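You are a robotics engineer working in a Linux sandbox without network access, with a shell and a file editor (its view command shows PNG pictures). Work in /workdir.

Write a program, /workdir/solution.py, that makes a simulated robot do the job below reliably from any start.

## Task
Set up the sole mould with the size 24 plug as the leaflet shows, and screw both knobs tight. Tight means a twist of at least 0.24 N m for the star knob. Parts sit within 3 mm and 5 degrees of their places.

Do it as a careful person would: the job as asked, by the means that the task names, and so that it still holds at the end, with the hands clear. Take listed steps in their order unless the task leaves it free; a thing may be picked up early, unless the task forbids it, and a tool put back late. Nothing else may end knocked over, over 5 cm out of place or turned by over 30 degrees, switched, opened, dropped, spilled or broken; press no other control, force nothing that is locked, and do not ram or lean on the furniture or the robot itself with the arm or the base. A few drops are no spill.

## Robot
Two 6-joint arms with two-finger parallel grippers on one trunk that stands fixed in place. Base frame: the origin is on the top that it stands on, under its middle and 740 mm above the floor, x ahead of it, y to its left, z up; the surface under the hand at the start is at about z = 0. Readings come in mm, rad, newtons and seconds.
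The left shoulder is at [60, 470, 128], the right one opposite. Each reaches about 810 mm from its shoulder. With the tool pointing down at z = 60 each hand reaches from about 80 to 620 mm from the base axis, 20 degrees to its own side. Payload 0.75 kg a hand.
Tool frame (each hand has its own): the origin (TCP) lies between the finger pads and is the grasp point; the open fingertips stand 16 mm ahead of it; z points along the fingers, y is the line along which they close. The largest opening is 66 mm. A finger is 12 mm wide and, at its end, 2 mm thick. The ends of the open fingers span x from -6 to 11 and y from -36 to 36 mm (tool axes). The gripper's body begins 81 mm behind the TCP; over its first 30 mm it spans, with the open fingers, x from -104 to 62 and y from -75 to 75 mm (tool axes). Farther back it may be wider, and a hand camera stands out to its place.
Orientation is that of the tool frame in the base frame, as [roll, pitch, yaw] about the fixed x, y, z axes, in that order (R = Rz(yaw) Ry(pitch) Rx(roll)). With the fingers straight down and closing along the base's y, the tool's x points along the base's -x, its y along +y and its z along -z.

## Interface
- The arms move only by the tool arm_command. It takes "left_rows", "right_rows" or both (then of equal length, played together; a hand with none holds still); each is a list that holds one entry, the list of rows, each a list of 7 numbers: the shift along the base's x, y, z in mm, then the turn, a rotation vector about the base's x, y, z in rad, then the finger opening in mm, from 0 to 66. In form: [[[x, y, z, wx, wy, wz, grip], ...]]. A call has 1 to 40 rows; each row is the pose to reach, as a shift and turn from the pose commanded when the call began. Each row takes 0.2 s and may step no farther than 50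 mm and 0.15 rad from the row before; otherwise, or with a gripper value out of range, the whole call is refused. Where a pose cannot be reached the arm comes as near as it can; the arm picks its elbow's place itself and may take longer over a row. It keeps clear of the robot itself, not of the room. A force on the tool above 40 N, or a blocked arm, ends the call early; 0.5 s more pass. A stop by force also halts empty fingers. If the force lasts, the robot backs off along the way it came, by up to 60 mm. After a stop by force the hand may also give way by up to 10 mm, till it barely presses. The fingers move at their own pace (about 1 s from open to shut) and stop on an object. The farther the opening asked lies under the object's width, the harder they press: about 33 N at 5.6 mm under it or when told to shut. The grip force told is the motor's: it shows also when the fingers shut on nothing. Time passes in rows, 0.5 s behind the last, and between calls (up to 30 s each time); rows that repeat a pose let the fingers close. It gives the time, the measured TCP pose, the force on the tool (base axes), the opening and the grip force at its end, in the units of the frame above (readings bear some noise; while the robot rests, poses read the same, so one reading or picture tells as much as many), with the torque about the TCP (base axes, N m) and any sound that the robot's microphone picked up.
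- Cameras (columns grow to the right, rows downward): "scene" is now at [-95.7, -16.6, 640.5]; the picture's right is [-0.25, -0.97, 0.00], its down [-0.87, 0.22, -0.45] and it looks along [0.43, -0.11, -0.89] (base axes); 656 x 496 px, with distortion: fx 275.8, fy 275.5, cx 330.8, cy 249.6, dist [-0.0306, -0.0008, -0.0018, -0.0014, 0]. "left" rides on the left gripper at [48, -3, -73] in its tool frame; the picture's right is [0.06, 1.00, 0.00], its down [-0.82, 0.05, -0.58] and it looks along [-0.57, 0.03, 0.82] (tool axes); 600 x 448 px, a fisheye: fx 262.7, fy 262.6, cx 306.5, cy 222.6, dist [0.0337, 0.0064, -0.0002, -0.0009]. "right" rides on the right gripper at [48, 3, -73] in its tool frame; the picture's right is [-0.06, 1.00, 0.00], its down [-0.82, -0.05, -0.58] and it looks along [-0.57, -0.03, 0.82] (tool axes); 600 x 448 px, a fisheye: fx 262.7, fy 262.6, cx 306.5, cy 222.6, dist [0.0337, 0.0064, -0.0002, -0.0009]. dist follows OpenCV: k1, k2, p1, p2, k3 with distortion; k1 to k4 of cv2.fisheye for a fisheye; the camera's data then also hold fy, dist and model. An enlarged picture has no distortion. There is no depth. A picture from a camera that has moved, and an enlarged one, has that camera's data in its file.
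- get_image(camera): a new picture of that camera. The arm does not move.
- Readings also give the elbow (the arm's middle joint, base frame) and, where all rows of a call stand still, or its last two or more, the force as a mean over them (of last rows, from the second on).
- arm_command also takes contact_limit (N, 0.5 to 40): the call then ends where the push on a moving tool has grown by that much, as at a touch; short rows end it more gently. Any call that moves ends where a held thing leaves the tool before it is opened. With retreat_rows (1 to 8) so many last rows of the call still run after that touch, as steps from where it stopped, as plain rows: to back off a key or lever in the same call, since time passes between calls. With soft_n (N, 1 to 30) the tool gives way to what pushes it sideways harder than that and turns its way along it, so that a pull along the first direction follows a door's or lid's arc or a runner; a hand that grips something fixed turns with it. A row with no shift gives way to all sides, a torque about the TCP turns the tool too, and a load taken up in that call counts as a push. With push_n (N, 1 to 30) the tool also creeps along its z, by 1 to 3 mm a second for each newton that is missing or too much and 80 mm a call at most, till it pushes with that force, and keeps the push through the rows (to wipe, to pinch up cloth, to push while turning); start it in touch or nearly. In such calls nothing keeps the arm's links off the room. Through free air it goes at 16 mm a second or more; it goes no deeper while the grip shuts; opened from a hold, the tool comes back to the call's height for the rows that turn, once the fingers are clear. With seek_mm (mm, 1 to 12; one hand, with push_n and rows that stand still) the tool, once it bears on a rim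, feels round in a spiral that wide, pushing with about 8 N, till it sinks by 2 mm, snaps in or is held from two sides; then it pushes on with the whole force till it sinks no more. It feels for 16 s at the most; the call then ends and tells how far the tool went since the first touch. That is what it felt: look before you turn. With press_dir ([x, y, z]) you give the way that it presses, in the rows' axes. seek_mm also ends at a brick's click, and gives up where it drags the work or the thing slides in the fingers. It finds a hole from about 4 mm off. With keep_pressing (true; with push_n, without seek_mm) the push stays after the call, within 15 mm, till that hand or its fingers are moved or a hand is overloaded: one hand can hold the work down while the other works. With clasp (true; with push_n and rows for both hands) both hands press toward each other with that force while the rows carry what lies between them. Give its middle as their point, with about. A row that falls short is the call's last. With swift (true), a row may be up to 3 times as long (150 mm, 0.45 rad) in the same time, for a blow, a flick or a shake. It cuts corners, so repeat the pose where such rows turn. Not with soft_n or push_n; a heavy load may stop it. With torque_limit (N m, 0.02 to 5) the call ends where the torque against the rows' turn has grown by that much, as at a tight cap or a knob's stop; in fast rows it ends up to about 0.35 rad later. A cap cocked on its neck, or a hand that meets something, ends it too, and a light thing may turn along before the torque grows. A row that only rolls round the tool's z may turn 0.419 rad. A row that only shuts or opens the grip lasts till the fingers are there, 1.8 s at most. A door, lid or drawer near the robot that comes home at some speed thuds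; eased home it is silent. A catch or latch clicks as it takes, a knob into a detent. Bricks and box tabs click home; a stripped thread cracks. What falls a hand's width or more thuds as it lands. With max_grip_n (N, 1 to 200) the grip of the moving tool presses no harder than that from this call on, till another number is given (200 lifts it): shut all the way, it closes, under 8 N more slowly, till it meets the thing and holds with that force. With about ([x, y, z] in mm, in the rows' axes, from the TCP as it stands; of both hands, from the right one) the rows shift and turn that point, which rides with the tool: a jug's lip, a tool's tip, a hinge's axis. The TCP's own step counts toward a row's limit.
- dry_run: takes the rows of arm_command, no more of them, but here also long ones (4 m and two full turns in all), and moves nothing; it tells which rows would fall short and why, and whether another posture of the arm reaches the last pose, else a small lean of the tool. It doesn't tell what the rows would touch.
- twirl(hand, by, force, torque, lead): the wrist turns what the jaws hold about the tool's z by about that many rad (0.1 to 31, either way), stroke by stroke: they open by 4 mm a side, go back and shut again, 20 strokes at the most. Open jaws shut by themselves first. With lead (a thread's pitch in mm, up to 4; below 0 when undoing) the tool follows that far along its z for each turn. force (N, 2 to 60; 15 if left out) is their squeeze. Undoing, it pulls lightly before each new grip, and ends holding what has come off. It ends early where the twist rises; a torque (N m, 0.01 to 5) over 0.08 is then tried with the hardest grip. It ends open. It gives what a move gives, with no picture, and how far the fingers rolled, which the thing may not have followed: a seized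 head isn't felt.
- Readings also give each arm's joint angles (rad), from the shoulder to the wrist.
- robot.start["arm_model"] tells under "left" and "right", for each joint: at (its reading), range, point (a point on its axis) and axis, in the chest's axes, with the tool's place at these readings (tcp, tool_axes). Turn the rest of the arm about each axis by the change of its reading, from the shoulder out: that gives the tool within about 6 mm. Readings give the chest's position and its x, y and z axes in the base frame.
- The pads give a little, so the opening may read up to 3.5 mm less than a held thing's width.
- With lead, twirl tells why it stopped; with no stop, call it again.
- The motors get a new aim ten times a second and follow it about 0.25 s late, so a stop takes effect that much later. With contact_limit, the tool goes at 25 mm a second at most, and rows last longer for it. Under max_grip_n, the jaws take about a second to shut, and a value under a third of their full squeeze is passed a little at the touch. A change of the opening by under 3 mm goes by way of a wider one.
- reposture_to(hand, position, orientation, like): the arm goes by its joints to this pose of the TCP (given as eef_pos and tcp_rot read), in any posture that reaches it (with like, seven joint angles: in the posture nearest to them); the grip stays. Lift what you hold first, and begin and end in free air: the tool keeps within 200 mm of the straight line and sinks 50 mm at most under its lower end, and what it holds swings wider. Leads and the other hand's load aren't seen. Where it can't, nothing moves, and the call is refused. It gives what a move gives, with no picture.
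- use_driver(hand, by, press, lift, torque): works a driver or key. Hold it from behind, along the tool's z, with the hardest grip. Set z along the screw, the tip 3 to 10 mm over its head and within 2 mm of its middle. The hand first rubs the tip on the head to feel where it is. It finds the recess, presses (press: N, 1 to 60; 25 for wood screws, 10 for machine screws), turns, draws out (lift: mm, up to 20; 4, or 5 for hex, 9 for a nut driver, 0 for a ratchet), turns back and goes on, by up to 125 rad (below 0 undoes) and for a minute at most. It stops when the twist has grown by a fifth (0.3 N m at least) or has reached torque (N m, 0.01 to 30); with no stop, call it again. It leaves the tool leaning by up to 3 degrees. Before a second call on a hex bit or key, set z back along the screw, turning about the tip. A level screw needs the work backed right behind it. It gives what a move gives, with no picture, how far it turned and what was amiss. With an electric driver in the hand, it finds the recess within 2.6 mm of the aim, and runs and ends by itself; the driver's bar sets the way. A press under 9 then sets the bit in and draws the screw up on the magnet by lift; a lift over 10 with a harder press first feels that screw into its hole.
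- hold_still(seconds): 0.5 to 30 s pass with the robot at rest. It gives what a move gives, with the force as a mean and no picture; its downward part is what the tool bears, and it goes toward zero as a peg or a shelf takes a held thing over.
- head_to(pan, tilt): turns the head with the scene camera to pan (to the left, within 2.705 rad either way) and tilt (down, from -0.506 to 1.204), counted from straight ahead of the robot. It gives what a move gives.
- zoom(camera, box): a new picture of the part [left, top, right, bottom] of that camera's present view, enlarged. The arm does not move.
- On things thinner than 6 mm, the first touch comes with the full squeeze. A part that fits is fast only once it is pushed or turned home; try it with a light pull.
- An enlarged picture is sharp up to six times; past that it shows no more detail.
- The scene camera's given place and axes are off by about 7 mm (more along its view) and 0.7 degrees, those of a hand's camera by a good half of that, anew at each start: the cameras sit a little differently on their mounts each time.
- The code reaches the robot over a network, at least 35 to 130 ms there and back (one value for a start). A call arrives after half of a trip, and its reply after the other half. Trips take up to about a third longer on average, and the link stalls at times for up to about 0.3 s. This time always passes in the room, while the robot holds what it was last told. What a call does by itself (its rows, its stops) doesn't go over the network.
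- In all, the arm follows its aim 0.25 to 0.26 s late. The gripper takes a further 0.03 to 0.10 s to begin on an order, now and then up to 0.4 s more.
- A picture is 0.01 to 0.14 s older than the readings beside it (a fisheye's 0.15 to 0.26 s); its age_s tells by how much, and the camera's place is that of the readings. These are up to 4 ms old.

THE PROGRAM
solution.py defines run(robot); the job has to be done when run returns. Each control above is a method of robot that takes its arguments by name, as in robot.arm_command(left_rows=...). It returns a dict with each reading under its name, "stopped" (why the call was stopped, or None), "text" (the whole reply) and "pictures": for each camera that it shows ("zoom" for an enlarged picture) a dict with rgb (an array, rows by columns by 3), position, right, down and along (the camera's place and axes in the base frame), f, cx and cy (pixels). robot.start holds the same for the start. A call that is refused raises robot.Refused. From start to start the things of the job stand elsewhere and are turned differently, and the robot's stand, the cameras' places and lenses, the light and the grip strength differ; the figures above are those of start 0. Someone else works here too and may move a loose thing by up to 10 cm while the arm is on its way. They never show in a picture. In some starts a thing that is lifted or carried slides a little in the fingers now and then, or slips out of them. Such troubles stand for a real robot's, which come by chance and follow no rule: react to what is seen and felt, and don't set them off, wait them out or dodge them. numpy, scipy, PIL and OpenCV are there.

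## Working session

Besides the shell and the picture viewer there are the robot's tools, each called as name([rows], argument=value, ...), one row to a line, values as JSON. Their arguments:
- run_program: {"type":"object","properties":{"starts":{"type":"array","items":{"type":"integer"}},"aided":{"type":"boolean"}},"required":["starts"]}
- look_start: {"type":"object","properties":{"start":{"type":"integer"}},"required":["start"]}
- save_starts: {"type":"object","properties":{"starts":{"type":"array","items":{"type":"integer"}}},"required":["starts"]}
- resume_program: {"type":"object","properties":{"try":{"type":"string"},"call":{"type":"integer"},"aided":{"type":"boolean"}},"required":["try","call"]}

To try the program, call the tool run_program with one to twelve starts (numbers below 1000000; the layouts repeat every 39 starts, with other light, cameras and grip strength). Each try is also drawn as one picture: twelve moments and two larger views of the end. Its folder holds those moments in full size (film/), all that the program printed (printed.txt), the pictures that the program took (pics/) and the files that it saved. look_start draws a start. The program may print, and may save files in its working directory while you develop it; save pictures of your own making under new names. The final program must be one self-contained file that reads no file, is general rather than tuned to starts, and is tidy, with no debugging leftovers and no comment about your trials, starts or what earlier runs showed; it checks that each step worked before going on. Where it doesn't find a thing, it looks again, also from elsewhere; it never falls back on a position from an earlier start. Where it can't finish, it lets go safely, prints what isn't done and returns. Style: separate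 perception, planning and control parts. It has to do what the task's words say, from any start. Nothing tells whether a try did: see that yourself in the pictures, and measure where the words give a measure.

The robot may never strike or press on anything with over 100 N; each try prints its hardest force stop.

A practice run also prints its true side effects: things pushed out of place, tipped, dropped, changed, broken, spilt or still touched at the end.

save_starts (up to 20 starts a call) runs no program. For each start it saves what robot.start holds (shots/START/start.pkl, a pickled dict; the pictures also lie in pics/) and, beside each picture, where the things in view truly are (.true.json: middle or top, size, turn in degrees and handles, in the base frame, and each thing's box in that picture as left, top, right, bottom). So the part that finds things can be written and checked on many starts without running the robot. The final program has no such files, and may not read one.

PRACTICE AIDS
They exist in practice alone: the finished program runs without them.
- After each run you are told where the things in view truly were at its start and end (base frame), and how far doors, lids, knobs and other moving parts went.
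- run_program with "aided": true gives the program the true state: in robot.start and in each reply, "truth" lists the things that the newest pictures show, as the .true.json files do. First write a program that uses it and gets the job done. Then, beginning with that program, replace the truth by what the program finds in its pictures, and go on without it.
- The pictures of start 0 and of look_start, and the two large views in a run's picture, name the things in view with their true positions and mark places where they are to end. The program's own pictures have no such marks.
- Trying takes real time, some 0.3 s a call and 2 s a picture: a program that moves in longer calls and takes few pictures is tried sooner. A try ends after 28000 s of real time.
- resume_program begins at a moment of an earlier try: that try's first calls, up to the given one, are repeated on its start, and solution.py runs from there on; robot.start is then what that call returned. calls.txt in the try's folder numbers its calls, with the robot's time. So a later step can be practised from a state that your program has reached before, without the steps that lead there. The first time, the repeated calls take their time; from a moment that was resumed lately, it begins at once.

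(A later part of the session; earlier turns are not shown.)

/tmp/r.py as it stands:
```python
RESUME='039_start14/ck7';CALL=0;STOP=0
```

View /tmp/a.png

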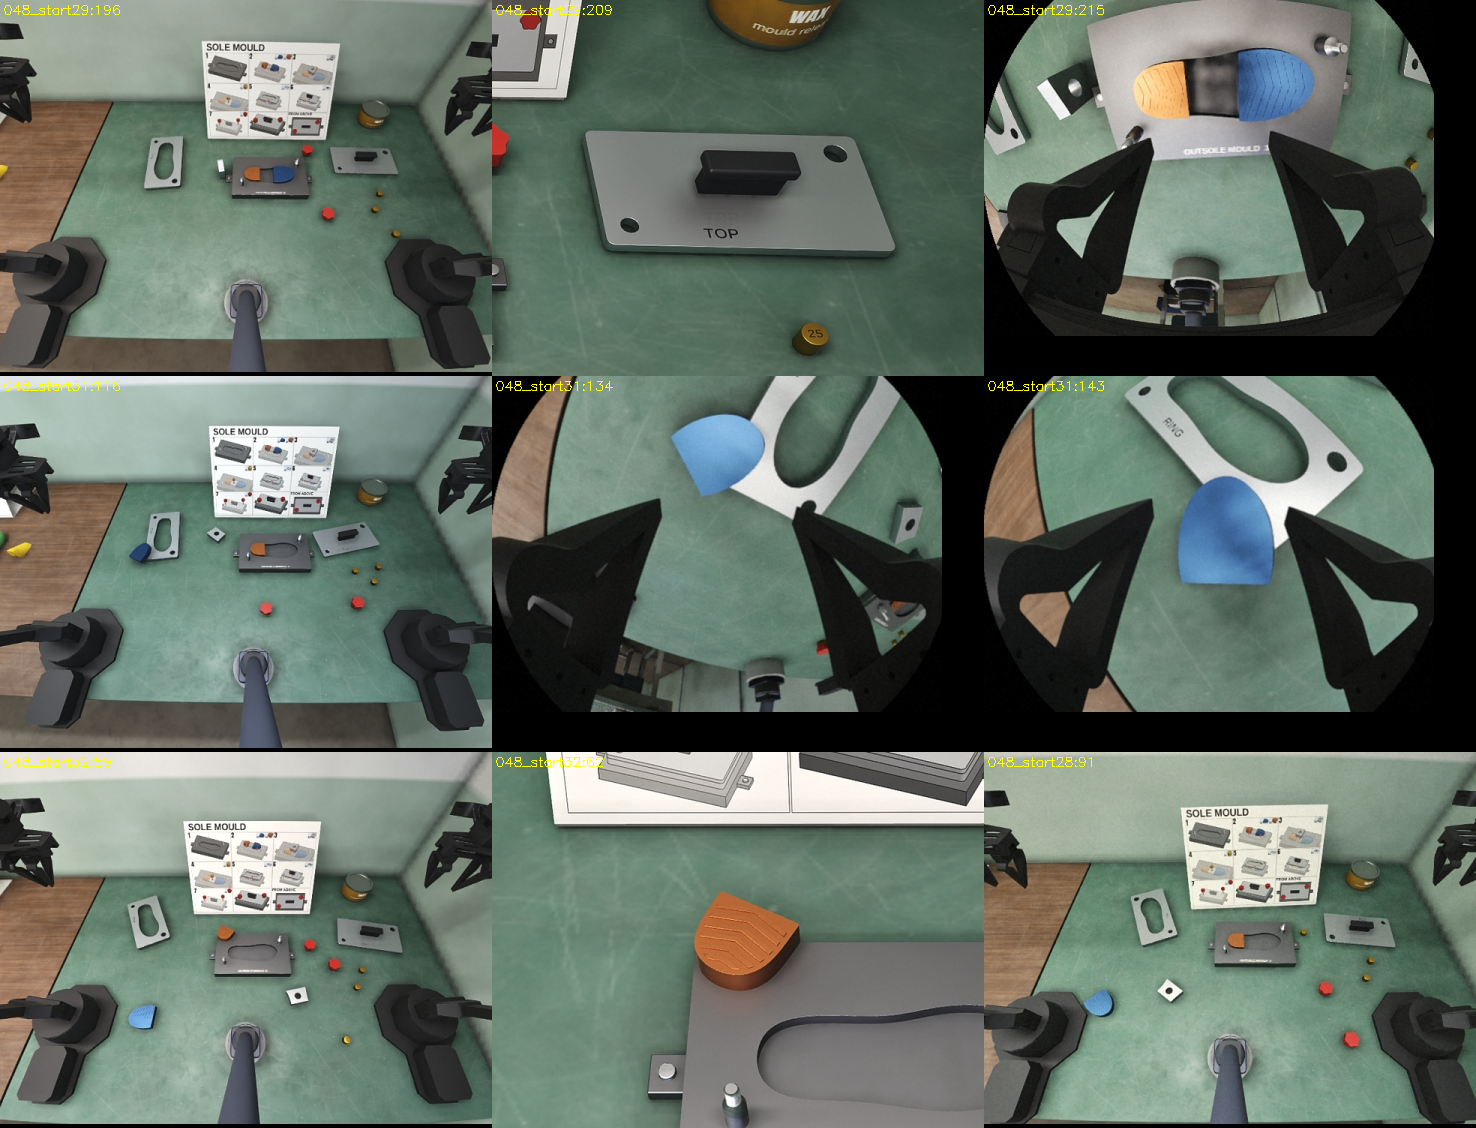

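```bash
cd /workdir && for r in runs/048_*; do echo $r; awk '/MOVE plug/{f=1} /Done: size/{f=0} f' $r/log.txt | grep -E "MOVE|rim |down |sits|^ *[0-9]+ \{|TRUE" | tail -6 | grep -v MOVE | cut -c1-100 | tail -5; done | head -70; for s in 22 23 26; do awk '/MOVE top/{f=1} /Done: top/{f=0} f' runs/048_start$s/log.txt | grep -E "MOVE|rim |down |sits|inspect|descend|Setb" | tail -14 | cut -c1-100; echo; done
```

```text
runs/048_start21
 373     TRUE size  [363. -59.  45.] mine-true [-2.2  2.8  0.2] yaw -90.0 -89.9
 378     TRUE size  [364. -59.  38.] mine-true [-2.1  3.2 -0.6] yaw -90.0 -89.8
 378   rim 15.7 low 11.7 high 12.1 [ 0.7  0.1 11.9  0.8 -0.8 -0.1] 1.0
 380   down [-0.2 -0.3  9.7  0.1 -0.1 -0. ] -0.1
 385 {23: (0.74, 1.8), 24: (0.93, -2.3), 25: (0.72, -5.2)}
runs/048_start22
 465     TRUE size  [377. -49.  43.] mine-true [ 6.  -6.2  0.1] yaw -89.0 -89.9
 470     TRUE size  [364. -58.  36.] mine-true [ 6.6 -5.  -1.6] yaw -89.0 -90.4
 470   rim 15.7 low 8.5 high 9.2 [ 0.4  1.3  8.9  1.9 -1.5 -0.1] 8.1
 472   down [ 0.5  0.7  8.8 -0.1  0.1 -0. ] 2.0
 477 {23: (0.75, -8.1), 24: (0.94, -11.8), 25: (0.72, -14.8)}
runs/048_start23
 274     TRUE size  [314. -59.  45.] mine-true [-6.6  1.8 -0.6] yaw -89.0 -89.4
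 279     TRUE size  [313. -60.  39.] mine-true [-6.4  2.5 -1.9] yaw -90.0 -89.6
 279   rim 15.7 low 11.5 high 11.7 [-0.7  0.1 11.6 -0.5  0.6 -0.2] 1.9
 281   down [-1.3 -0.6 10.3 -0.3  0.4 -0. ] 7.5
 286 {23: (0.73, -6.2), 24: (0.89, -7.1), 25: (0.7, -9.1)}
runs/048_start25
 339     TRUE size  [363. -59.  44.] mine-true [-7.1  0.6 -0.6] yaw -89.0 -90.5
 344     TRUE size  [363. -60.  38.] mine-true [-6.7  1.3 -0.8] yaw -90.0 -90.7
 344   rim 15.7 low 11.7 high 11.8 [-0.1 -0.1 11.7  0.3  0.2 -0.2] 0.9
 346   down [-1.2 -1.1 10.3  0.2  0.4 -0.2] 0.9
 351 {23: (0.71, 0.7), 24: (0.91, -0.7), 25: (0.69, -2.5)}
runs/048_start26
 315     TRUE size  [314. -10.  46.] mine-true [ 3.7 -0.1 -0.9] yaw -90.0 -89.6
 320     TRUE size  [313. -10.  38.] mine-true [ 4.2 -0.2  0.2] yaw -90.0 -89.9
 320   rim 15.7 low 12.6 high 12.8 [-0.3  0.  12.7  0.1  0.8  0. ] 3.0
 322   down [-0.6 -0.5 12.7  0.1  0.1 -0. ] 6.2
 327 {23: (0.75, 5.3), 24: (0.9, 4.6), 25: (0.74, 1.0)}
runs/048_start27
 294   rim 15.7 low 16.2 high 16.3 [ 1.5  1.7 16.3  0.1 -0.2  0. ] 6.4
 297     TRUE size  [314. -58.  37.] mine-true [ 1.1  5.3 -0.2] yaw -90.0 -89.2
 297   rim 15.7 low 11.3 high 11.3 [ 0.3 -0.7 11.3  0.1  0.2  0.1] 4.9
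 299   down [ 0.2  0.7 11.3  0.2  0.1 -0. ] 2.7
 304 {23: (0.75, 2.0), 24: (0.95, -0.8), 25: (0.74, -3.9)}
runs/048_start28
runs/048_start29
 358     TRUE size  [363. -58.  44.] mine-true [-8.4  0.3  0.8] yaw -91.0 -90.2
 363     TRUE size  [363. -57.  38.] mine-true [-7.9 -0.4 -0.7] yaw -91.0 -90.2
 363   rim 15.7 low 11.2 high 12.4 [ 0.1  0.4 11.8  0.3  3.9 -0.1] 1.7
 365   down [-3.2 -0.1  0.3 -0.7  1.1 -0.1] 1.0
 370 {23: (0.75, 3.0), 24: (0.94, -0.5), 25: (0.73, -3.6)}
runs/048_start30
 257     TRUE size  [364. -59.  47.] mine-true [ 2.4 -5.2 -1.1] yaw -90.0 -90.0
 262     TRUE size  [363. -59.  40.] mine-true [ 2.7 -5.3 -1.2] yaw -90.0 -90.3
 262   rim 15.7 low 13.1 high 13.4 [-0.2 -0.2 13.3  0.8  0.6 -0.1] 2.1
 264   down [-1.2  0.2 10.9  0.3  0.2 -0.1] 1.4
 269 {23: (0.76, 0.7), 24: (0.91, 0.2), 25: (0.74, -3.3)}
runs/048_start31
runs/048_start32
runs/048_start33
 271     TRUE size  [364. -60.  45.] mine-true [ 4.4  0.6 -0.4] yaw -91.0 -90.1
 276     TRUE size  [363. -60.  38.] mine-true [4.7 0.6 0.8] yaw -91.0 -90.0
 276   rim 15.7 low 13.2 high 13.4 [-0.  -0.1 13.3  0.4 -0.6 -0.1] 0.4
 278   down [-0.9 -1.1 10.8  0.2 -0.3 -0.1] 2.0
 283 {23: (0.73, 1.6), 24: (0.92, -3.4), 25: (0.71, -6.3)}
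 669     descend -0.5 [-0.3  1.4  1.2  0.2  0.  -0.3] 4.9
 670   rim 3.1 low -0.4 high 2.3 [-0.6  1.1  1.  -0.6  0.2 -0.2] 4.9
 673     descend -0.5 [-0.2  1.5  0.9  0.2  0.2 -0. ] 2.2
 675     descend -0.5 [-0.2  1.5  0.9  0.2  0.2 -0. ] 3.6
 677     descend -0.5 [-0.2  1.6  0.9  0.2  0.1 -0. ] 4.3
 678   rim 3.1 low -0.5 high 2.9 [-0.4  1.9  1.2 -0.8  0.3 -0.2] 4.3
 681     descend -0.5 [-0.2  2.5  1.1  0.3  0.  -0. ] 5.8
 682   rim 3.1 low -0.9 high 3.7 [-0.3  2.5  1.4 -1.   0.6 -0.2] 5.8
 683   down [-0.4  3.2  1.5  0.2  0.1  0.1] 0.3
 687   inspect top 0.88 [-0.1 -1.7  1.3 -1.2  0.1 -0.2]
 687   sits top -1.0 3.5 [-0.6  1.5  1.3 -1.2  0.1 -0.1]
 687 Setback: the top plate does not sit in its place
 706   inspect top 0.97 [ 0.6 -0.4 -0.7 -0.1 -0.1 -0. ]
 706   sits top 0.2 1.0 [-0.5 -0.5  0.6 -0.1 -0.2  0. ]

 444     descend -0.5 [ 0.4 -4.3  1.7 -0.7  0.2  0.6] 2.8
 446     descend -0.5 [ 0.3 -4.3  1.7 -0.6  0.3  0.6] 4.0
 448     descend -0.5 [ 0.3 -4.3  1.7 -0.6  0.3  0.6] 6.8
 449   rim 3.1 low -1.8 high 6.0 [-0.2 -4.7  2.1  1.8  0.7  1. ] 6.8
 452     descend -0.5 [ 0.1 -5.7  2.4 -1.   0.5  0.6] 7.2
 454     descend -0.5 [ 0.1 -5.6  2.4 -1.   0.5  0.6] 11.1
 456     descend -0.5 [ 0.1 -5.6  2.3 -1.   0.4  0.6] 12.7
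 457   rim 3.1 low -2.4 high 7.2 [-0.2 -5.6  2.4  2.1  1.   1.3] 12.7
 458   down [ 0.2 -7.6  2.6 -1.3  0.7  0.6] 6.3
 462   inspect top 0.79 [ 0.1  1.5  1.3  0.7  0.9 -0.1]
 462   sits top -0.9 3.5 [ 0.3 -6.1  1.3  0.7  0.9  0.5]
 462 Setback: the top plate does not sit in its place
 481   inspect top 0.94 [ 0.1 -0.2 -0.1 -0.1 -0.   0. ]
 481   sits top 0.4 1.2 [ 0.4  0.6  0.8 -0.2 -0.1  0. ]

 480     descend -0.5 [-0.1 -2.9  1.2 -0.5  0.1  0.1] 4.0
 482     descend -0.5 [ 0.2 -2.9  0.9 -0.4  0.   0.3] 3.8
 484     descend -0.5 [ 0.2 -2.8  0.9 -0.4  0.   0.2] 2.9
 485   rim 3.1 low -0.7 high 3.3 [-0.1 -2.5  1.3  1.   0.2  0.5] 2.9
 488     descend -0.5 [-0.1 -3.5  1.4 -0.6  0.1  0.4] 2.8
 490     descend -0.5 [-0.1 -3.5  1.3 -0.6  0.1  0.4] 2.7
 492     descend -0.5 [-0.1 -3.5  1.3 -0.6  0.1  0.4] 5.1
 493   rim 3.1 low -0.9 high 3.9 [-0.2 -3.   1.5  1.1  0.3  0.6] 5.1
 494   down [ 0.  -4.   1.3 -0.7  0.3  0.3] 3.9
 498   inspect top 0.8 [ 0.2  2.2  1.2  1.2  0.4 -0. ]
 498   sits top -1.4 3.8 [ 0.2 -1.8  1.2  1.2  0.4  0.3]
 498 Setback: the top plate does not sit in its place
 517   inspect top 0.97 [ 0.2 -0.1 -0.4 -0.2  0.  -0. ]
 517   sits top 0.3 1.0 [ 0.3  0.9  0.6 -0.1 -0.2 -0. ]
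```

```bash
cd /workdir; wc -l src/*.py dev/*; cat dev/build.sh dev/rs.sh dev/rs.py dev/ck.py dev/lg.sh
```

```text
     19 src/00_head.py
      2 src/01_debug.py
     84 src/10_geometry.py
     41 src/15_arms.py
    182 src/20_shapes.py
    254 src/30_camera.py
    203 src/33_search.py
     75 src/35_fingers.py
     63 src/38_calibration.py
    282 src/40_scene.py
    104 src/45_eye.py
    293 src/50_plan.py
    240 src/70_hand.py
    478 src/80_job.py
      8 src/90_main.py
     26 dev/a8.py
      2 dev/build.sh
     39 dev/cam.py
     62 dev/ck.py
     16 dev/col.py
      9 dev/crop.py
     23 dev/d1.py
     21 dev/dig.py
     15 dev/e2.py
     13 dev/e3.py
     33 dev/e4.py
      4 dev/ed.py
     35 dev/exp.py
     21 dev/fing.py
     47 dev/fing2.py
     52 dev/geo0.py
     18 dev/geo1.py
      8 dev/geo2.py
     21 dev/geo3.py
     25 dev/hand1.py
      8 dev/hand2.py
     25 dev/hand3.py
     39 dev/kin.py
      3 dev/lg.sh
     19 dev/lib.py
      2 dev/mk.sh
     15 dev/mont.py
      7 dev/off.py
     26 dev/p1.py
     38 dev/p2.py
     10 dev/pic.py
      9 dev/plot.py
      8 dev/rs.py
      3 dev/rs.sh
     13 dev/s1.py
     22 dev/s2.py
     14 dev/s3.py
     78 dev/shape.py
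      0 dev/src_before_job
     16 dev/t1.py
     21 dev/t10.py
     19 dev/t11.py
      9 dev/t1a.py
      3 dev/t2.py
     22 dev/t3.py
     11 dev/t3a.py
      6 dev/t3b.py
     24 dev/t4.py
     13 dev/t4a.py
     10 dev/t4b.py
     17 dev/t5.py
     16 dev/t6.py
     16 dev/t7.py
     30 dev/t8.py
     19 dev/t9.py
     12 dev/wall.py
     14 dev/wall2.py
     21 dev/x1.py
     25 dev/x2.py
     42 dev/x3.py
     15 dev/x4.py
   3538 total
#!/bin/bash
cd /workdir; cat src/*.py $@ > solution.py
#!/bin/bash
# rs.sh 031_start1/ck4 [call] [stop] [extra files]
cd /workdir; echo "RESUME='$1';CALL=${2:-0};STOP=${3:-0}" > /tmp/r.py; dev/build.sh dev/ck.py /tmp/r.py ${@:4} dev/rs.py; grep -h "CHECKPOINT $(basename $1) " runs/$(dirname $1)/*.txt | head -1
def run(robot):
    if robot.start['time_s']<1: return
    j=resume(robot,RESUME)
    if CALL:
        j.robot.n=CALL;j.stale=True
        for h in j.hands: h.take(robot.start);h.command=h.command_for(h.joints);h.parked=None;h.grip=min(66,max(h.opening,30))
    if STOP: globals()['STEPS']=STEPS[:STOP]
    j.work();j.park()

import pickle,os,time,signal
np.set_printoptions(precision=2,suppress=True,linewidth=200)
class Counting:
    def __init__(s,r,n=0): s.r=r;s.n=n;s.start=r.start;s.Refused=r.Refused
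    def __getattr__(s,k):
        f=getattr(s.r,k)
        def g(**a):
            s.n+=1
            signal.setitimer(signal.ITIMER_VIRTUAL,150)
            if s.n>4000: os._exit(3)
            r=f(**a)
            if k=='get_image' and 'truth' in r: s.truth=r['truth']
            return r
        return g
def CHECKPOINT(j,name=None):
    robot=j.robot;name=name or 'ck%d'%j.done
    class P(pickle.Pickler):
        def persistent_id(s,o):
            if o is robot: return 'robot'
            if isinstance(o,type) and globals().get(o.__name__) is o: return ('c',o.__name__)
            if isinstance(o,Prism):
                for k,v in SHAPES.items():
                    for i,p in enumerate(v):
                        if p is o: return ('p',k,i)
    log('CHECKPOINT',name,robot.n,max(h.reply['time_s'] for h in j.hands),'real %.0f'%(time.time()-T0))
    with open(name+'.pkl','wb') as f: P(f).dump((j,robot.n))
def load(path,robot):
    class U(pickle.Unpickler):
        def persistent_load(s,i): return robot if i=='robot' else globals()[i[1]] if i[0]=='c' else SHAPES[i[1]][i[2]]
    j,robot.n=U(open(path,'rb')).load();return j
T0=time.time()
_print=print
def log(*a,**k):
    with open('log.txt','a') as f: _print('%4d'%(ROBOT[0].n if ROBOT else 0),*a,**k,file=f)
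def print(*a,**k):
    log(*a,**k)
    if str(a[0])!='Done:': _print('%4d'%(ROBOT[0].n if ROBOT else 0),' '.join(map(str,a))[:110])
ROBOT=[]
_run=run
def run(robot):
    robot=Counting(robot);ROBOT.append(robot);_run(robot)
def resume(robot,path):
    robot=Counting(robot);ROBOT.append(robot);return load('/workdir/runs/'+path+'.pkl',robot)
_load=load
def load(path,robot):
    j=_load(path,robot)
    for t in j.scene.things:
        for k,v in (('aloft',False),('rest',0.0),('tight',False)): t.__dict__.setdefault(k,v)
    for h in j.hands: h.__dict__.setdefault('rested',False)
    return j

_look=Job.look
def _l(j,hand,read=False):
    _look(j,hand,read)
    tr=getattr(j.robot,'truth',None) if 'truth' in j.robot.__dict__ else None
    if tr and hand.held:
        p=hand.pose@hand.held.pose;m=carry(p,(0,0,{'top':21,'knob':13.5}.get(hand.held.kind,SHAPES[hand.held.kind][0].top/2)))
        c=[t for t in tr if 'centre' in t and norm(np.array(t['centre'])-m)<25]
        if c:
            t=min(c,key=lambda t:norm(np.array(t['centre'])-m));log('    TRUE',t['name'][:5],np.array(t['centre']),'mine-true',(m-t['centre']).round(1),'yaw',t.get('yaw'),round(np.degrees(yaw_of(p)),1))
Job.look=_l
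#!/bin/bash
# lg.sh run from to [width]
awk -v a=$2 -v b=$3 '$1+0>=a && $1+0<=b' /workdir/runs/$1/log.txt | grep -v "^ *[0-9]* \(ring\|top\|tin\|plug\|knob\|heel\|toe\|waist\|mould\) [01]" | cut -c1-${4:-150}wc: dev/src_before_job: Is a directory
```

```bash
cd /workdir; cat src/00_head.py src/01_debug.py src/10_geometry.py src/15_arms.py src/20_shapes.py
```

```text
"""Sets up the sole mould: heel and toe, waist, size 24 plug, ring plate, top plate, two knobs.

The file has four parts: geometry (frames, the arms, the shapes of the parts), perception, planning and
control. Lengths are in mm, angles in rad. Poses are 4 x 4 matrices in the world frame, which is the base
frame as the scene camera sees it, levelled on the table top.
"""
import re
from itertools import product

import cv2
import numpy as np
from scipy.interpolate import CubicSpline
from scipy.spatial.transform import Rotation


class Setback(Exception):
    """A step did not work; it may work after a new look at the table."""


DEBUG = True
log = print
# ======================================================================================================
# Geometry
# ======================================================================================================

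UP = np.array([0.0, 0.0, 1.0])


def turn(vector):
    return cv2.Rodrigues(np.asarray(vector, float))[0]


def turn_vector(rotation):
    return Rotation.from_matrix(rotation).as_rotvec()


def about_y(angle):
    c, s = np.cos(angle), np.sin(angle)
    return np.array([[c, 0, s], [0, 1, 0], [-s, 0, c]])


def about_z(angle):
    c, s = np.cos(angle), np.sin(angle)
    return np.array([[c, -s, 0], [s, c, 0], [0, 0, 1]])


def frame(rotation=None, place=(0, 0, 0)):
    pose = np.eye(4)
    if rotation is not None:
        pose[:3, :3] = rotation
    pose[:3, 3] = place
    return pose


def flat(x, y, yaw=0.0, z=0.0):
    return frame(about_z(yaw), (x, y, z))


def inverse(pose):
    return frame(pose[:3, :3].T, -pose[:3, :3].T @ pose[:3, 3])


def carry(pose, points):
    return np.asarray(points, float) @ pose[:3, :3].T + pose[:3, 3]


def shifted(pose, by):
    return frame(pose[:3, :3], pose[:3, 3] + by)


def nudged(pose, step):
    """The pose shifted by step[:3] and turned about its own origin by step[3:], both in world axes."""
    return frame(turn(step[3:]) @ pose[:3, :3], pose[:3, 3] + step[:3])


def difference(pose, other):
    """The step that takes other to pose."""
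    return np.r_[pose[:3, 3] - other[:3, 3], turn_vector(pose[:3, :3] @ other[:3, :3].T)]


def yaw_of(pose):
    return np.arctan2(pose[1, 0], pose[0, 0])


def tilt_of(pose):
    return np.arccos(np.clip(pose[2, 2], -1, 1))


def wrapped(angle, period=2 * np.pi):
    return (angle + period / 2) % period - period / 2


def norm(vectors):
    return np.linalg.norm(vectors, axis=-1)


def unit(vectors):
    return vectors / (norm(vectors)[..., None] + 1e-12)


def fingers_down(yaw):
    """The tool's axes with the fingers straight down and its x along the given heading."""
    return about_z(yaw) @ np.diag([1.0, -1.0, -1.0])


# ---- The arms. Joints: waist, shoulder, elbow, forearm roll, wrist pitch, wrist roll. ----

SIDES = {"left": -1, "right": 1}
UPPER_ARM = np.array([59.55, 0.0, 300.0])
FOREARM = 300.0
WRIST_TO_TCP = 199.7


class Kinematics:
    def __init__(self, start, side):
        model = start["arm_model"][side]
        self.sense = SIDES[side]
        self.shoulder = np.add(model["point"][1], start["chest position"])
        self.limits = np.delete(np.array(model["range"]), 2, 0)

    def chain(self, joints):
        """The tool's pose, and a point on each joint's axis with that axis."""
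        rotation, point, points, axes = np.eye(3), self.shoulder, [], []
        links = (0 * UP, UPPER_ARM, FOREARM * UP, 0 * UP, 0 * UP, WRIST_TO_TCP * UP)
        for angle, rolls, link in zip(joints, (1, 0, 0, 1, 0, 1), links):
            points.append(point)
            axes.append(self.sense * rotation[:, 2] if rolls else rotation[:, 1])
            rotation = rotation @ (about_z(self.sense * angle) if rolls else about_y(angle))
            point = point + rotation @ link
        return frame(rotation, point), np.array(points), np.array(axes)

    def pose(self, joints):
        return self.chain(joints)[0]

    def joints(self, pose):
        """The joint angles with the elbow up; a pose out of reach gives the stretched arm."""
        wrist = pose[:3, 3] - WRIST_TO_TCP * pose[:3, 2] - self.shoulder
        heading, out = np.arctan2(wrist[1], wrist[0]), np.hypot(wrist[0], wrist[1])
        upper, kink = norm(UPPER_ARM), np.arctan2(UPPER_ARM[0], UPPER_ARM[2])
        bend = np.arccos(np.clip((wrist @ wrist - upper ** 2 - FOREARM ** 2) / (2 * upper * FOREARM), -1, 1))
        lift = np.arctan2(out, wrist[2]) - np.arctan2(FOREARM * np.sin(bend), upper + FOREARM * np.cos(bend)) - kink
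        hand = (about_z(heading) @ about_y(lift + bend + kink)).T @ pose[:3, :3]
        return np.array([self.sense * heading, lift, bend + kink, self.sense * np.arctan2(hand[1, 2], hand[0, 2]),
                         np.arccos(np.clip(hand[2, 2], -1, 1)), self.sense * np.arctan2(hand[2, 1], -hand[2, 0])])


# ---- Shapes. A part's frame lies under its middle, with x from heel to toe. ----

def respaced(points, step=0.5):
    loop = np.r_[points, points[:1]]
    run = np.r_[0, np.cumsum(norm(np.diff(loop, axis=0)))]
    at = np.linspace(0, run[-1], int(run[-1] / step), endpoint=False)
    return np.c_[np.interp(at, run, loop[:, 0]), np.interp(at, run, loop[:, 1])]


def outward(outline):
    along = unit(np.roll(outline, -1, 0) - np.roll(outline, 1, 0))
    return np.c_[along[:, 1], -along[:, 0]]


def circle(radius, middle=(0, 0), ripple=0.0):
    angle = np.linspace(0, 2 * np.pi, 240, endpoint=False)
    return respaced((radius + ripple * np.cos(6 * angle))[:, None] * np.c_[np.cos(angle), np.sin(angle)] + middle)


def rectangle(length, width, radius=0.0, middle=(0, 0)):
    points = []
    for k, corner in enumerate([(1, 1), (-1, 1), (-1, -1), (1, -1)]):
        angle = np.linspace(k, k + 1, 8) * np.pi / 2
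        centre = np.multiply(corner, (length / 2 - radius, width / 2 - radius))
        points.extend(centre + (radius + 1e-3) * np.c_[np.cos(angle), np.sin(angle)])
    return respaced(np.array(points) + middle)


SOLE_POINTS = [
    (78.0, 3.0), (76.7, 10.4), (70.6, 19.1), (60.0, 26.0), (49.9, 29.6), (39.9, 31.1), (30.0, 31.4), (20.0, 30.5),
    (10.0, 28.5), (0.1, 26.3), (-10.0, 25.0), (-20.0, 24.7), (-35.0, 24.9), (-50.0, 24.7), (-60.0, 23.2),
    (-70.2, 18.3), (-76.3, 9.6), (-77.9, -1.0), (-76.0, -10.5), (-69.8, -18.7), (-59.9, -23.6), (-50.0, -25.3),
    (-35.0, -26.0), (-20.0, -27.2), (-5.0, -29.2), (10.0, -31.3), (20.0, -32.2), (30.0, -32.0), (40.0, -30.5),
    (50.0, -27.8), (60.2, -23.3), (70.2, -15.6), (76.5, -5.0)]


def sole(inset=0.0, first=-99.0, last=99.0):
    """The cavity's outline, drawn in by inset and cut off at two places along its length."""
    loop = np.array(SOLE_POINTS + SOLE_POINTS[:1], float)
    run = np.r_[0, np.cumsum(norm(np.diff(loop, axis=0)))]
    outline = CubicSpline(run, loop, bc_type="periodic")(np.linspace(0, run[-1], 1600, endpoint=False))
    outline -= inset * outward(outline)
    return respaced(outline[(outline[:, 0] >= first) & (outline[:, 0] <= last)])


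class Prism:
    """An upright prism with holes. edges names the edges that show: t(op), b(ottom) and s(ides)."""

    def __init__(self, outline, bottom, top, holes=(), edges="tbs", hole_edges="tb"):
        self.bottom, self.top, self.radius = bottom, top, norm(outline).max()
        self.loops = [(outline, outward(outline), edges)] + [(hole, -outward(hole), hole_edges) for hole in holes]
        self.corner = outline.min(0) - 12
        size = np.ceil((outline.max(0) + 12 - self.corner) * 4).astype(int)
        inside = np.zeros(size[::-1], np.uint8)
        for k, (loop, _, _) in enumerate(self.loops):
            cv2.fillPoly(inside, [np.rint((loop - self.corner) * 64).astype(np.int32)], int(k == 0), shift=4)
        self.depth = (cv2.distanceTransform(inside, cv2.DIST_L2, 5)
                      - cv2.distanceTransform(1 - inside, cv2.DIST_L2, 5)) / 4

    def depth_at(self, points):
        """How far the points lie inside the outline, seen from above; below zero outside it."""
        cell = np.rint((points[..., :2] - self.corner) * 4).astype(int)
        return self.depth[np.clip(cell[..., 1], 0, len(self.depth) - 1),
                          np.clip(cell[..., 0], 0, self.depth.shape[1] - 1)]

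    def hides(self, points, eye, margin):
        """Which points the prism, grown by margin, covers for the eye."""
        ray = unit(eye - points)
        crossings = (np.array([[self.bottom], [self.top]]) - points[:, 2]) / np.where(ray[:, 2], ray[:, 2], 1e-6)
        first = np.maximum(crossings.min(0), 1.0)
        last = np.min([crossings.max(0), norm(eye - points),
                       (norm(points[:, :2]) + self.radius) / (norm(ray[:, :2]) + 1e-6)], 0)
        passing = points[:, None] + np.linspace(first, last, 7).T[..., None] * ray[:, None]
        return (first < last) & (self.depth_at(passing).max(1) > -margin)

    def edge_points(self, eye, spacing):
        """Rows of point, direction and weight along the edges that are turned to the eye."""
        rows = []
        for loop, normal, edges in self.loops:
            facing = np.sum(normal * unit(eye[:2] - loop), 1)
            wall = np.sum(normal * (eye[:2] - loop), 1) / np.hypot(norm(eye[:2] - loop), eye[2] - self.bottom)
            smooth = np.sum(np.roll(normal, 2, 0) * np.roll(normal, -2, 0), 1) > 0.7
            chosen = smooth & (np.arange(len(loop)) % int(np.clip(spacing * 2, 1, len(loop) // 12)) == 0)
            along = np.c_[-normal[:, 1], normal[:, 0], np.zeros(len(loop))]
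            for letter, height, keep, weight in (("t", self.top, chosen, 1.0),
                                                 ("b", self.bottom, chosen & ((wall > 0.1) | (eye[2] < self.bottom)), 0.5)):
                if letter in edges:
                    count = keep.sum()
                    rows.append(np.c_[loop[keep], np.full(count, height), along[keep], np.full(count, weight)])
            if "s" in edges:
                heights = np.arange(self.bottom + 1.5, self.top - 1, min(spacing, 3.0))
                for k in np.flatnonzero(facing * np.roll(facing, -1) < 0):
                    rows.append(np.c_[np.tile(loop[k], (len(heights), 1)), heights,
                                      np.tile([0, 0, 1, 0.7], (len(heights), 1))])
        return np.concatenate(rows) if rows else np.zeros((0, 7))


MOULD_TOP = 25.6
CAVITY_FLOOR = 17.8
INSERT_HEIGHT = 15.7
RING_THICKNESS = 13.9
TOP_BOSS = 2.6
TOP_THICKNESS = 10.1
PLATES_TOP = MOULD_TOP + RING_THICKNESS + TOP_THICKNESS - TOP_BOSS
POST_TOP = 43.0
STUD_TOP = 59.8
POSTS = ((-86.0, -37.0), (86.0, 37.0))
PLUG_IN_WAIST = (-1.0, 0.1)
PLATE_HOLES = [circle(6.75, POSTS[0]), circle(8.75, POSTS[1])]

# Where each part's frame lies in the mould's frame when the part is in its place.
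SEATS = {
    "heel": flat(-54.0, -0.65, z=CAVITY_FLOOR),
    "toe": flat(44.1, -0.4, z=CAVITY_FLOOR),
    "waist": flat(-9.9, -1.3, z=CAVITY_FLOOR),
    "plug": flat(-10.9, -1.2, z=CAVITY_FLOOR),
    "ring": flat(0, 0, z=MOULD_TOP),
    "top": flat(0, 0, z=MOULD_TOP + RING_THICKNESS - TOP_BOSS),
}

SHAPES = {
    "mould": [Prism(rectangle(230, 144), CAVITY_FLOOR, MOULD_TOP, [sole(0.15)], edges="t"),
              Prism(rectangle(230, 144), 0, CAVITY_FLOOR, edges="b"),
              Prism(circle(5.9, POSTS[0]), MOULD_TOP, 46, edges="bs"),
              Prism(circle(7.95, POSTS[1]), MOULD_TOP, 46, edges="bs"),
              Prism(circle(3.9, POSTS[0]), 50, STUD_TOP - 1, edges="s"),
              Prism(circle(3.9, POSTS[1]), 50, STUD_TOP - 1, edges="s"),
              Prism(circle(3.0, POSTS[0]), STUD_TOP - 1, STUD_TOP, edges="t"),
              Prism(circle(3.0, POSTS[1]), STUD_TOP - 1, STUD_TOP, edges="t"),
              Prism(rectangle(266, 16), 2, CAVITY_FLOOR, edges="")],
    "heel": [Prism(sole(0.87, last=-30.7) - (-54.0, -0.65), 0, INSERT_HEIGHT)],
    "toe": [Prism(sole(0.81, first=10.9) - (44.1, -0.4), 0, INSERT_HEIGHT)],
    "waist": [Prism(sole(1.11, -27.75, 13.35) - (-7.2, -1.2), 0, INSERT_HEIGHT, [circle(9.46, PLUG_IN_WAIST)])],
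    "plug": [Prism(circle(8.8), 0, 15.4)],
    "ring": [Prism(rectangle(210, 110, 6.3), 0, RING_THICKNESS, [sole()] + PLATE_HOLES)],
    "top": [Prism(rectangle(210, 110, 6.3), 0, TOP_THICKNESS, PLATE_HOLES, hole_edges="t"),
            Prism(rectangle(60, 12.2, 1), TOP_THICKNESS, 35, edges="bs"),
            Prism(rectangle(68, 21, 2), 35, 42, edges="")],
    "knob": [Prism(circle(16.76, ripple=1.31), 12.9, 26.5), Prism(circle(12.15), 0, 12.9, edges="bs")],
    "leaflet": [Prism(rectangle(24, 420), 0, 6, edges="")]
    + [Prism(rectangle(200 - 0.57 * z, 432, middle=(83 + 0.285 * z, 0)), z, z + 22, edges="")
       for z in range(0, 264, 22)],
    "tin": [Prism(circle(49), 0, 60)],
    "pole": [Prism(circle(55), 0, 40), Prism(circle(32), 40, 700)],
    "foot": [Prism(circle(95), 0, 9), Prism(circle(62), 9, 170)],
}
PERIOD = {"plug": 0.0, "tin": 0.0, "knob": np.pi / 3}
RADIUS = {kind: max(prism.radius for prism in shape) for kind, shape in SHAPES.items()}
LARGE = ("mould", "ring", "top")
# The tilts at which a part that has fallen may come to rest.
RESTS = {"plug": (0.0, np.pi / 2, np.pi), "knob": (0.0, 1.19, np.pi / 2, np.pi)}


def middle_of(kind):
    return SHAPES[kind][0].top / 2 * UP


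def grounded(kind, axes):
    """The pose with these axes in which a part touches the table, its middle over the origin."""
    lowest = min((prism.loops[0][0] @ axes[2, :2]).min() + height * axes[2, 2]
                 for prism in SHAPES[kind] for height in (prism.bottom, prism.top))
    return frame(axes, (*-(axes @ middle_of(kind))[:2], -lowest))


def resting(kind, tilt):
    """The pose of a part that lies at the origin with its top tilted toward x."""
    return grounded(kind, about_y(tilt) @ about_z(np.pi / 6 if tilt else 0))


DIGITS = {
    2: [(-4.1, 1.8), (-3.5, 2.6), (-2.4, 2.85), (-1.2, 2.5), (-0.8, 1.4), (-1.35, 0.2), (-3.5, -1.7), (-4.1, -2.7),
        (-0.5, -2.7)],
    3: [(1.0, 1.85), (1.6, 2.65), (2.7, 2.9), (3.9, 2.5), (4.3, 1.55), (3.7, 0.5), (2.3, 0.05), (3.85, -0.35),
        (4.45, -1.45), (3.9, -2.5), (2.6, -2.85), (1.4, -2.5), (0.9, -1.65)],
    4: [(3.7, -3.0), (3.7, 2.85), (0.65, -1.3), (4.8, -1.3)],
    5: [(4.55, 2.8), (1.5, 2.8), (1.2, 0.3), (2.85, 0.8), (4.1, 0.3), (4.55, -1.0), (4.0, -2.4), (2.65, -2.85),
        (1.45, -2.5), (1.0, -1.8)],
}
PLUG_SIZES = (23, 24, 25)
WANTED_SIZE = 24
```

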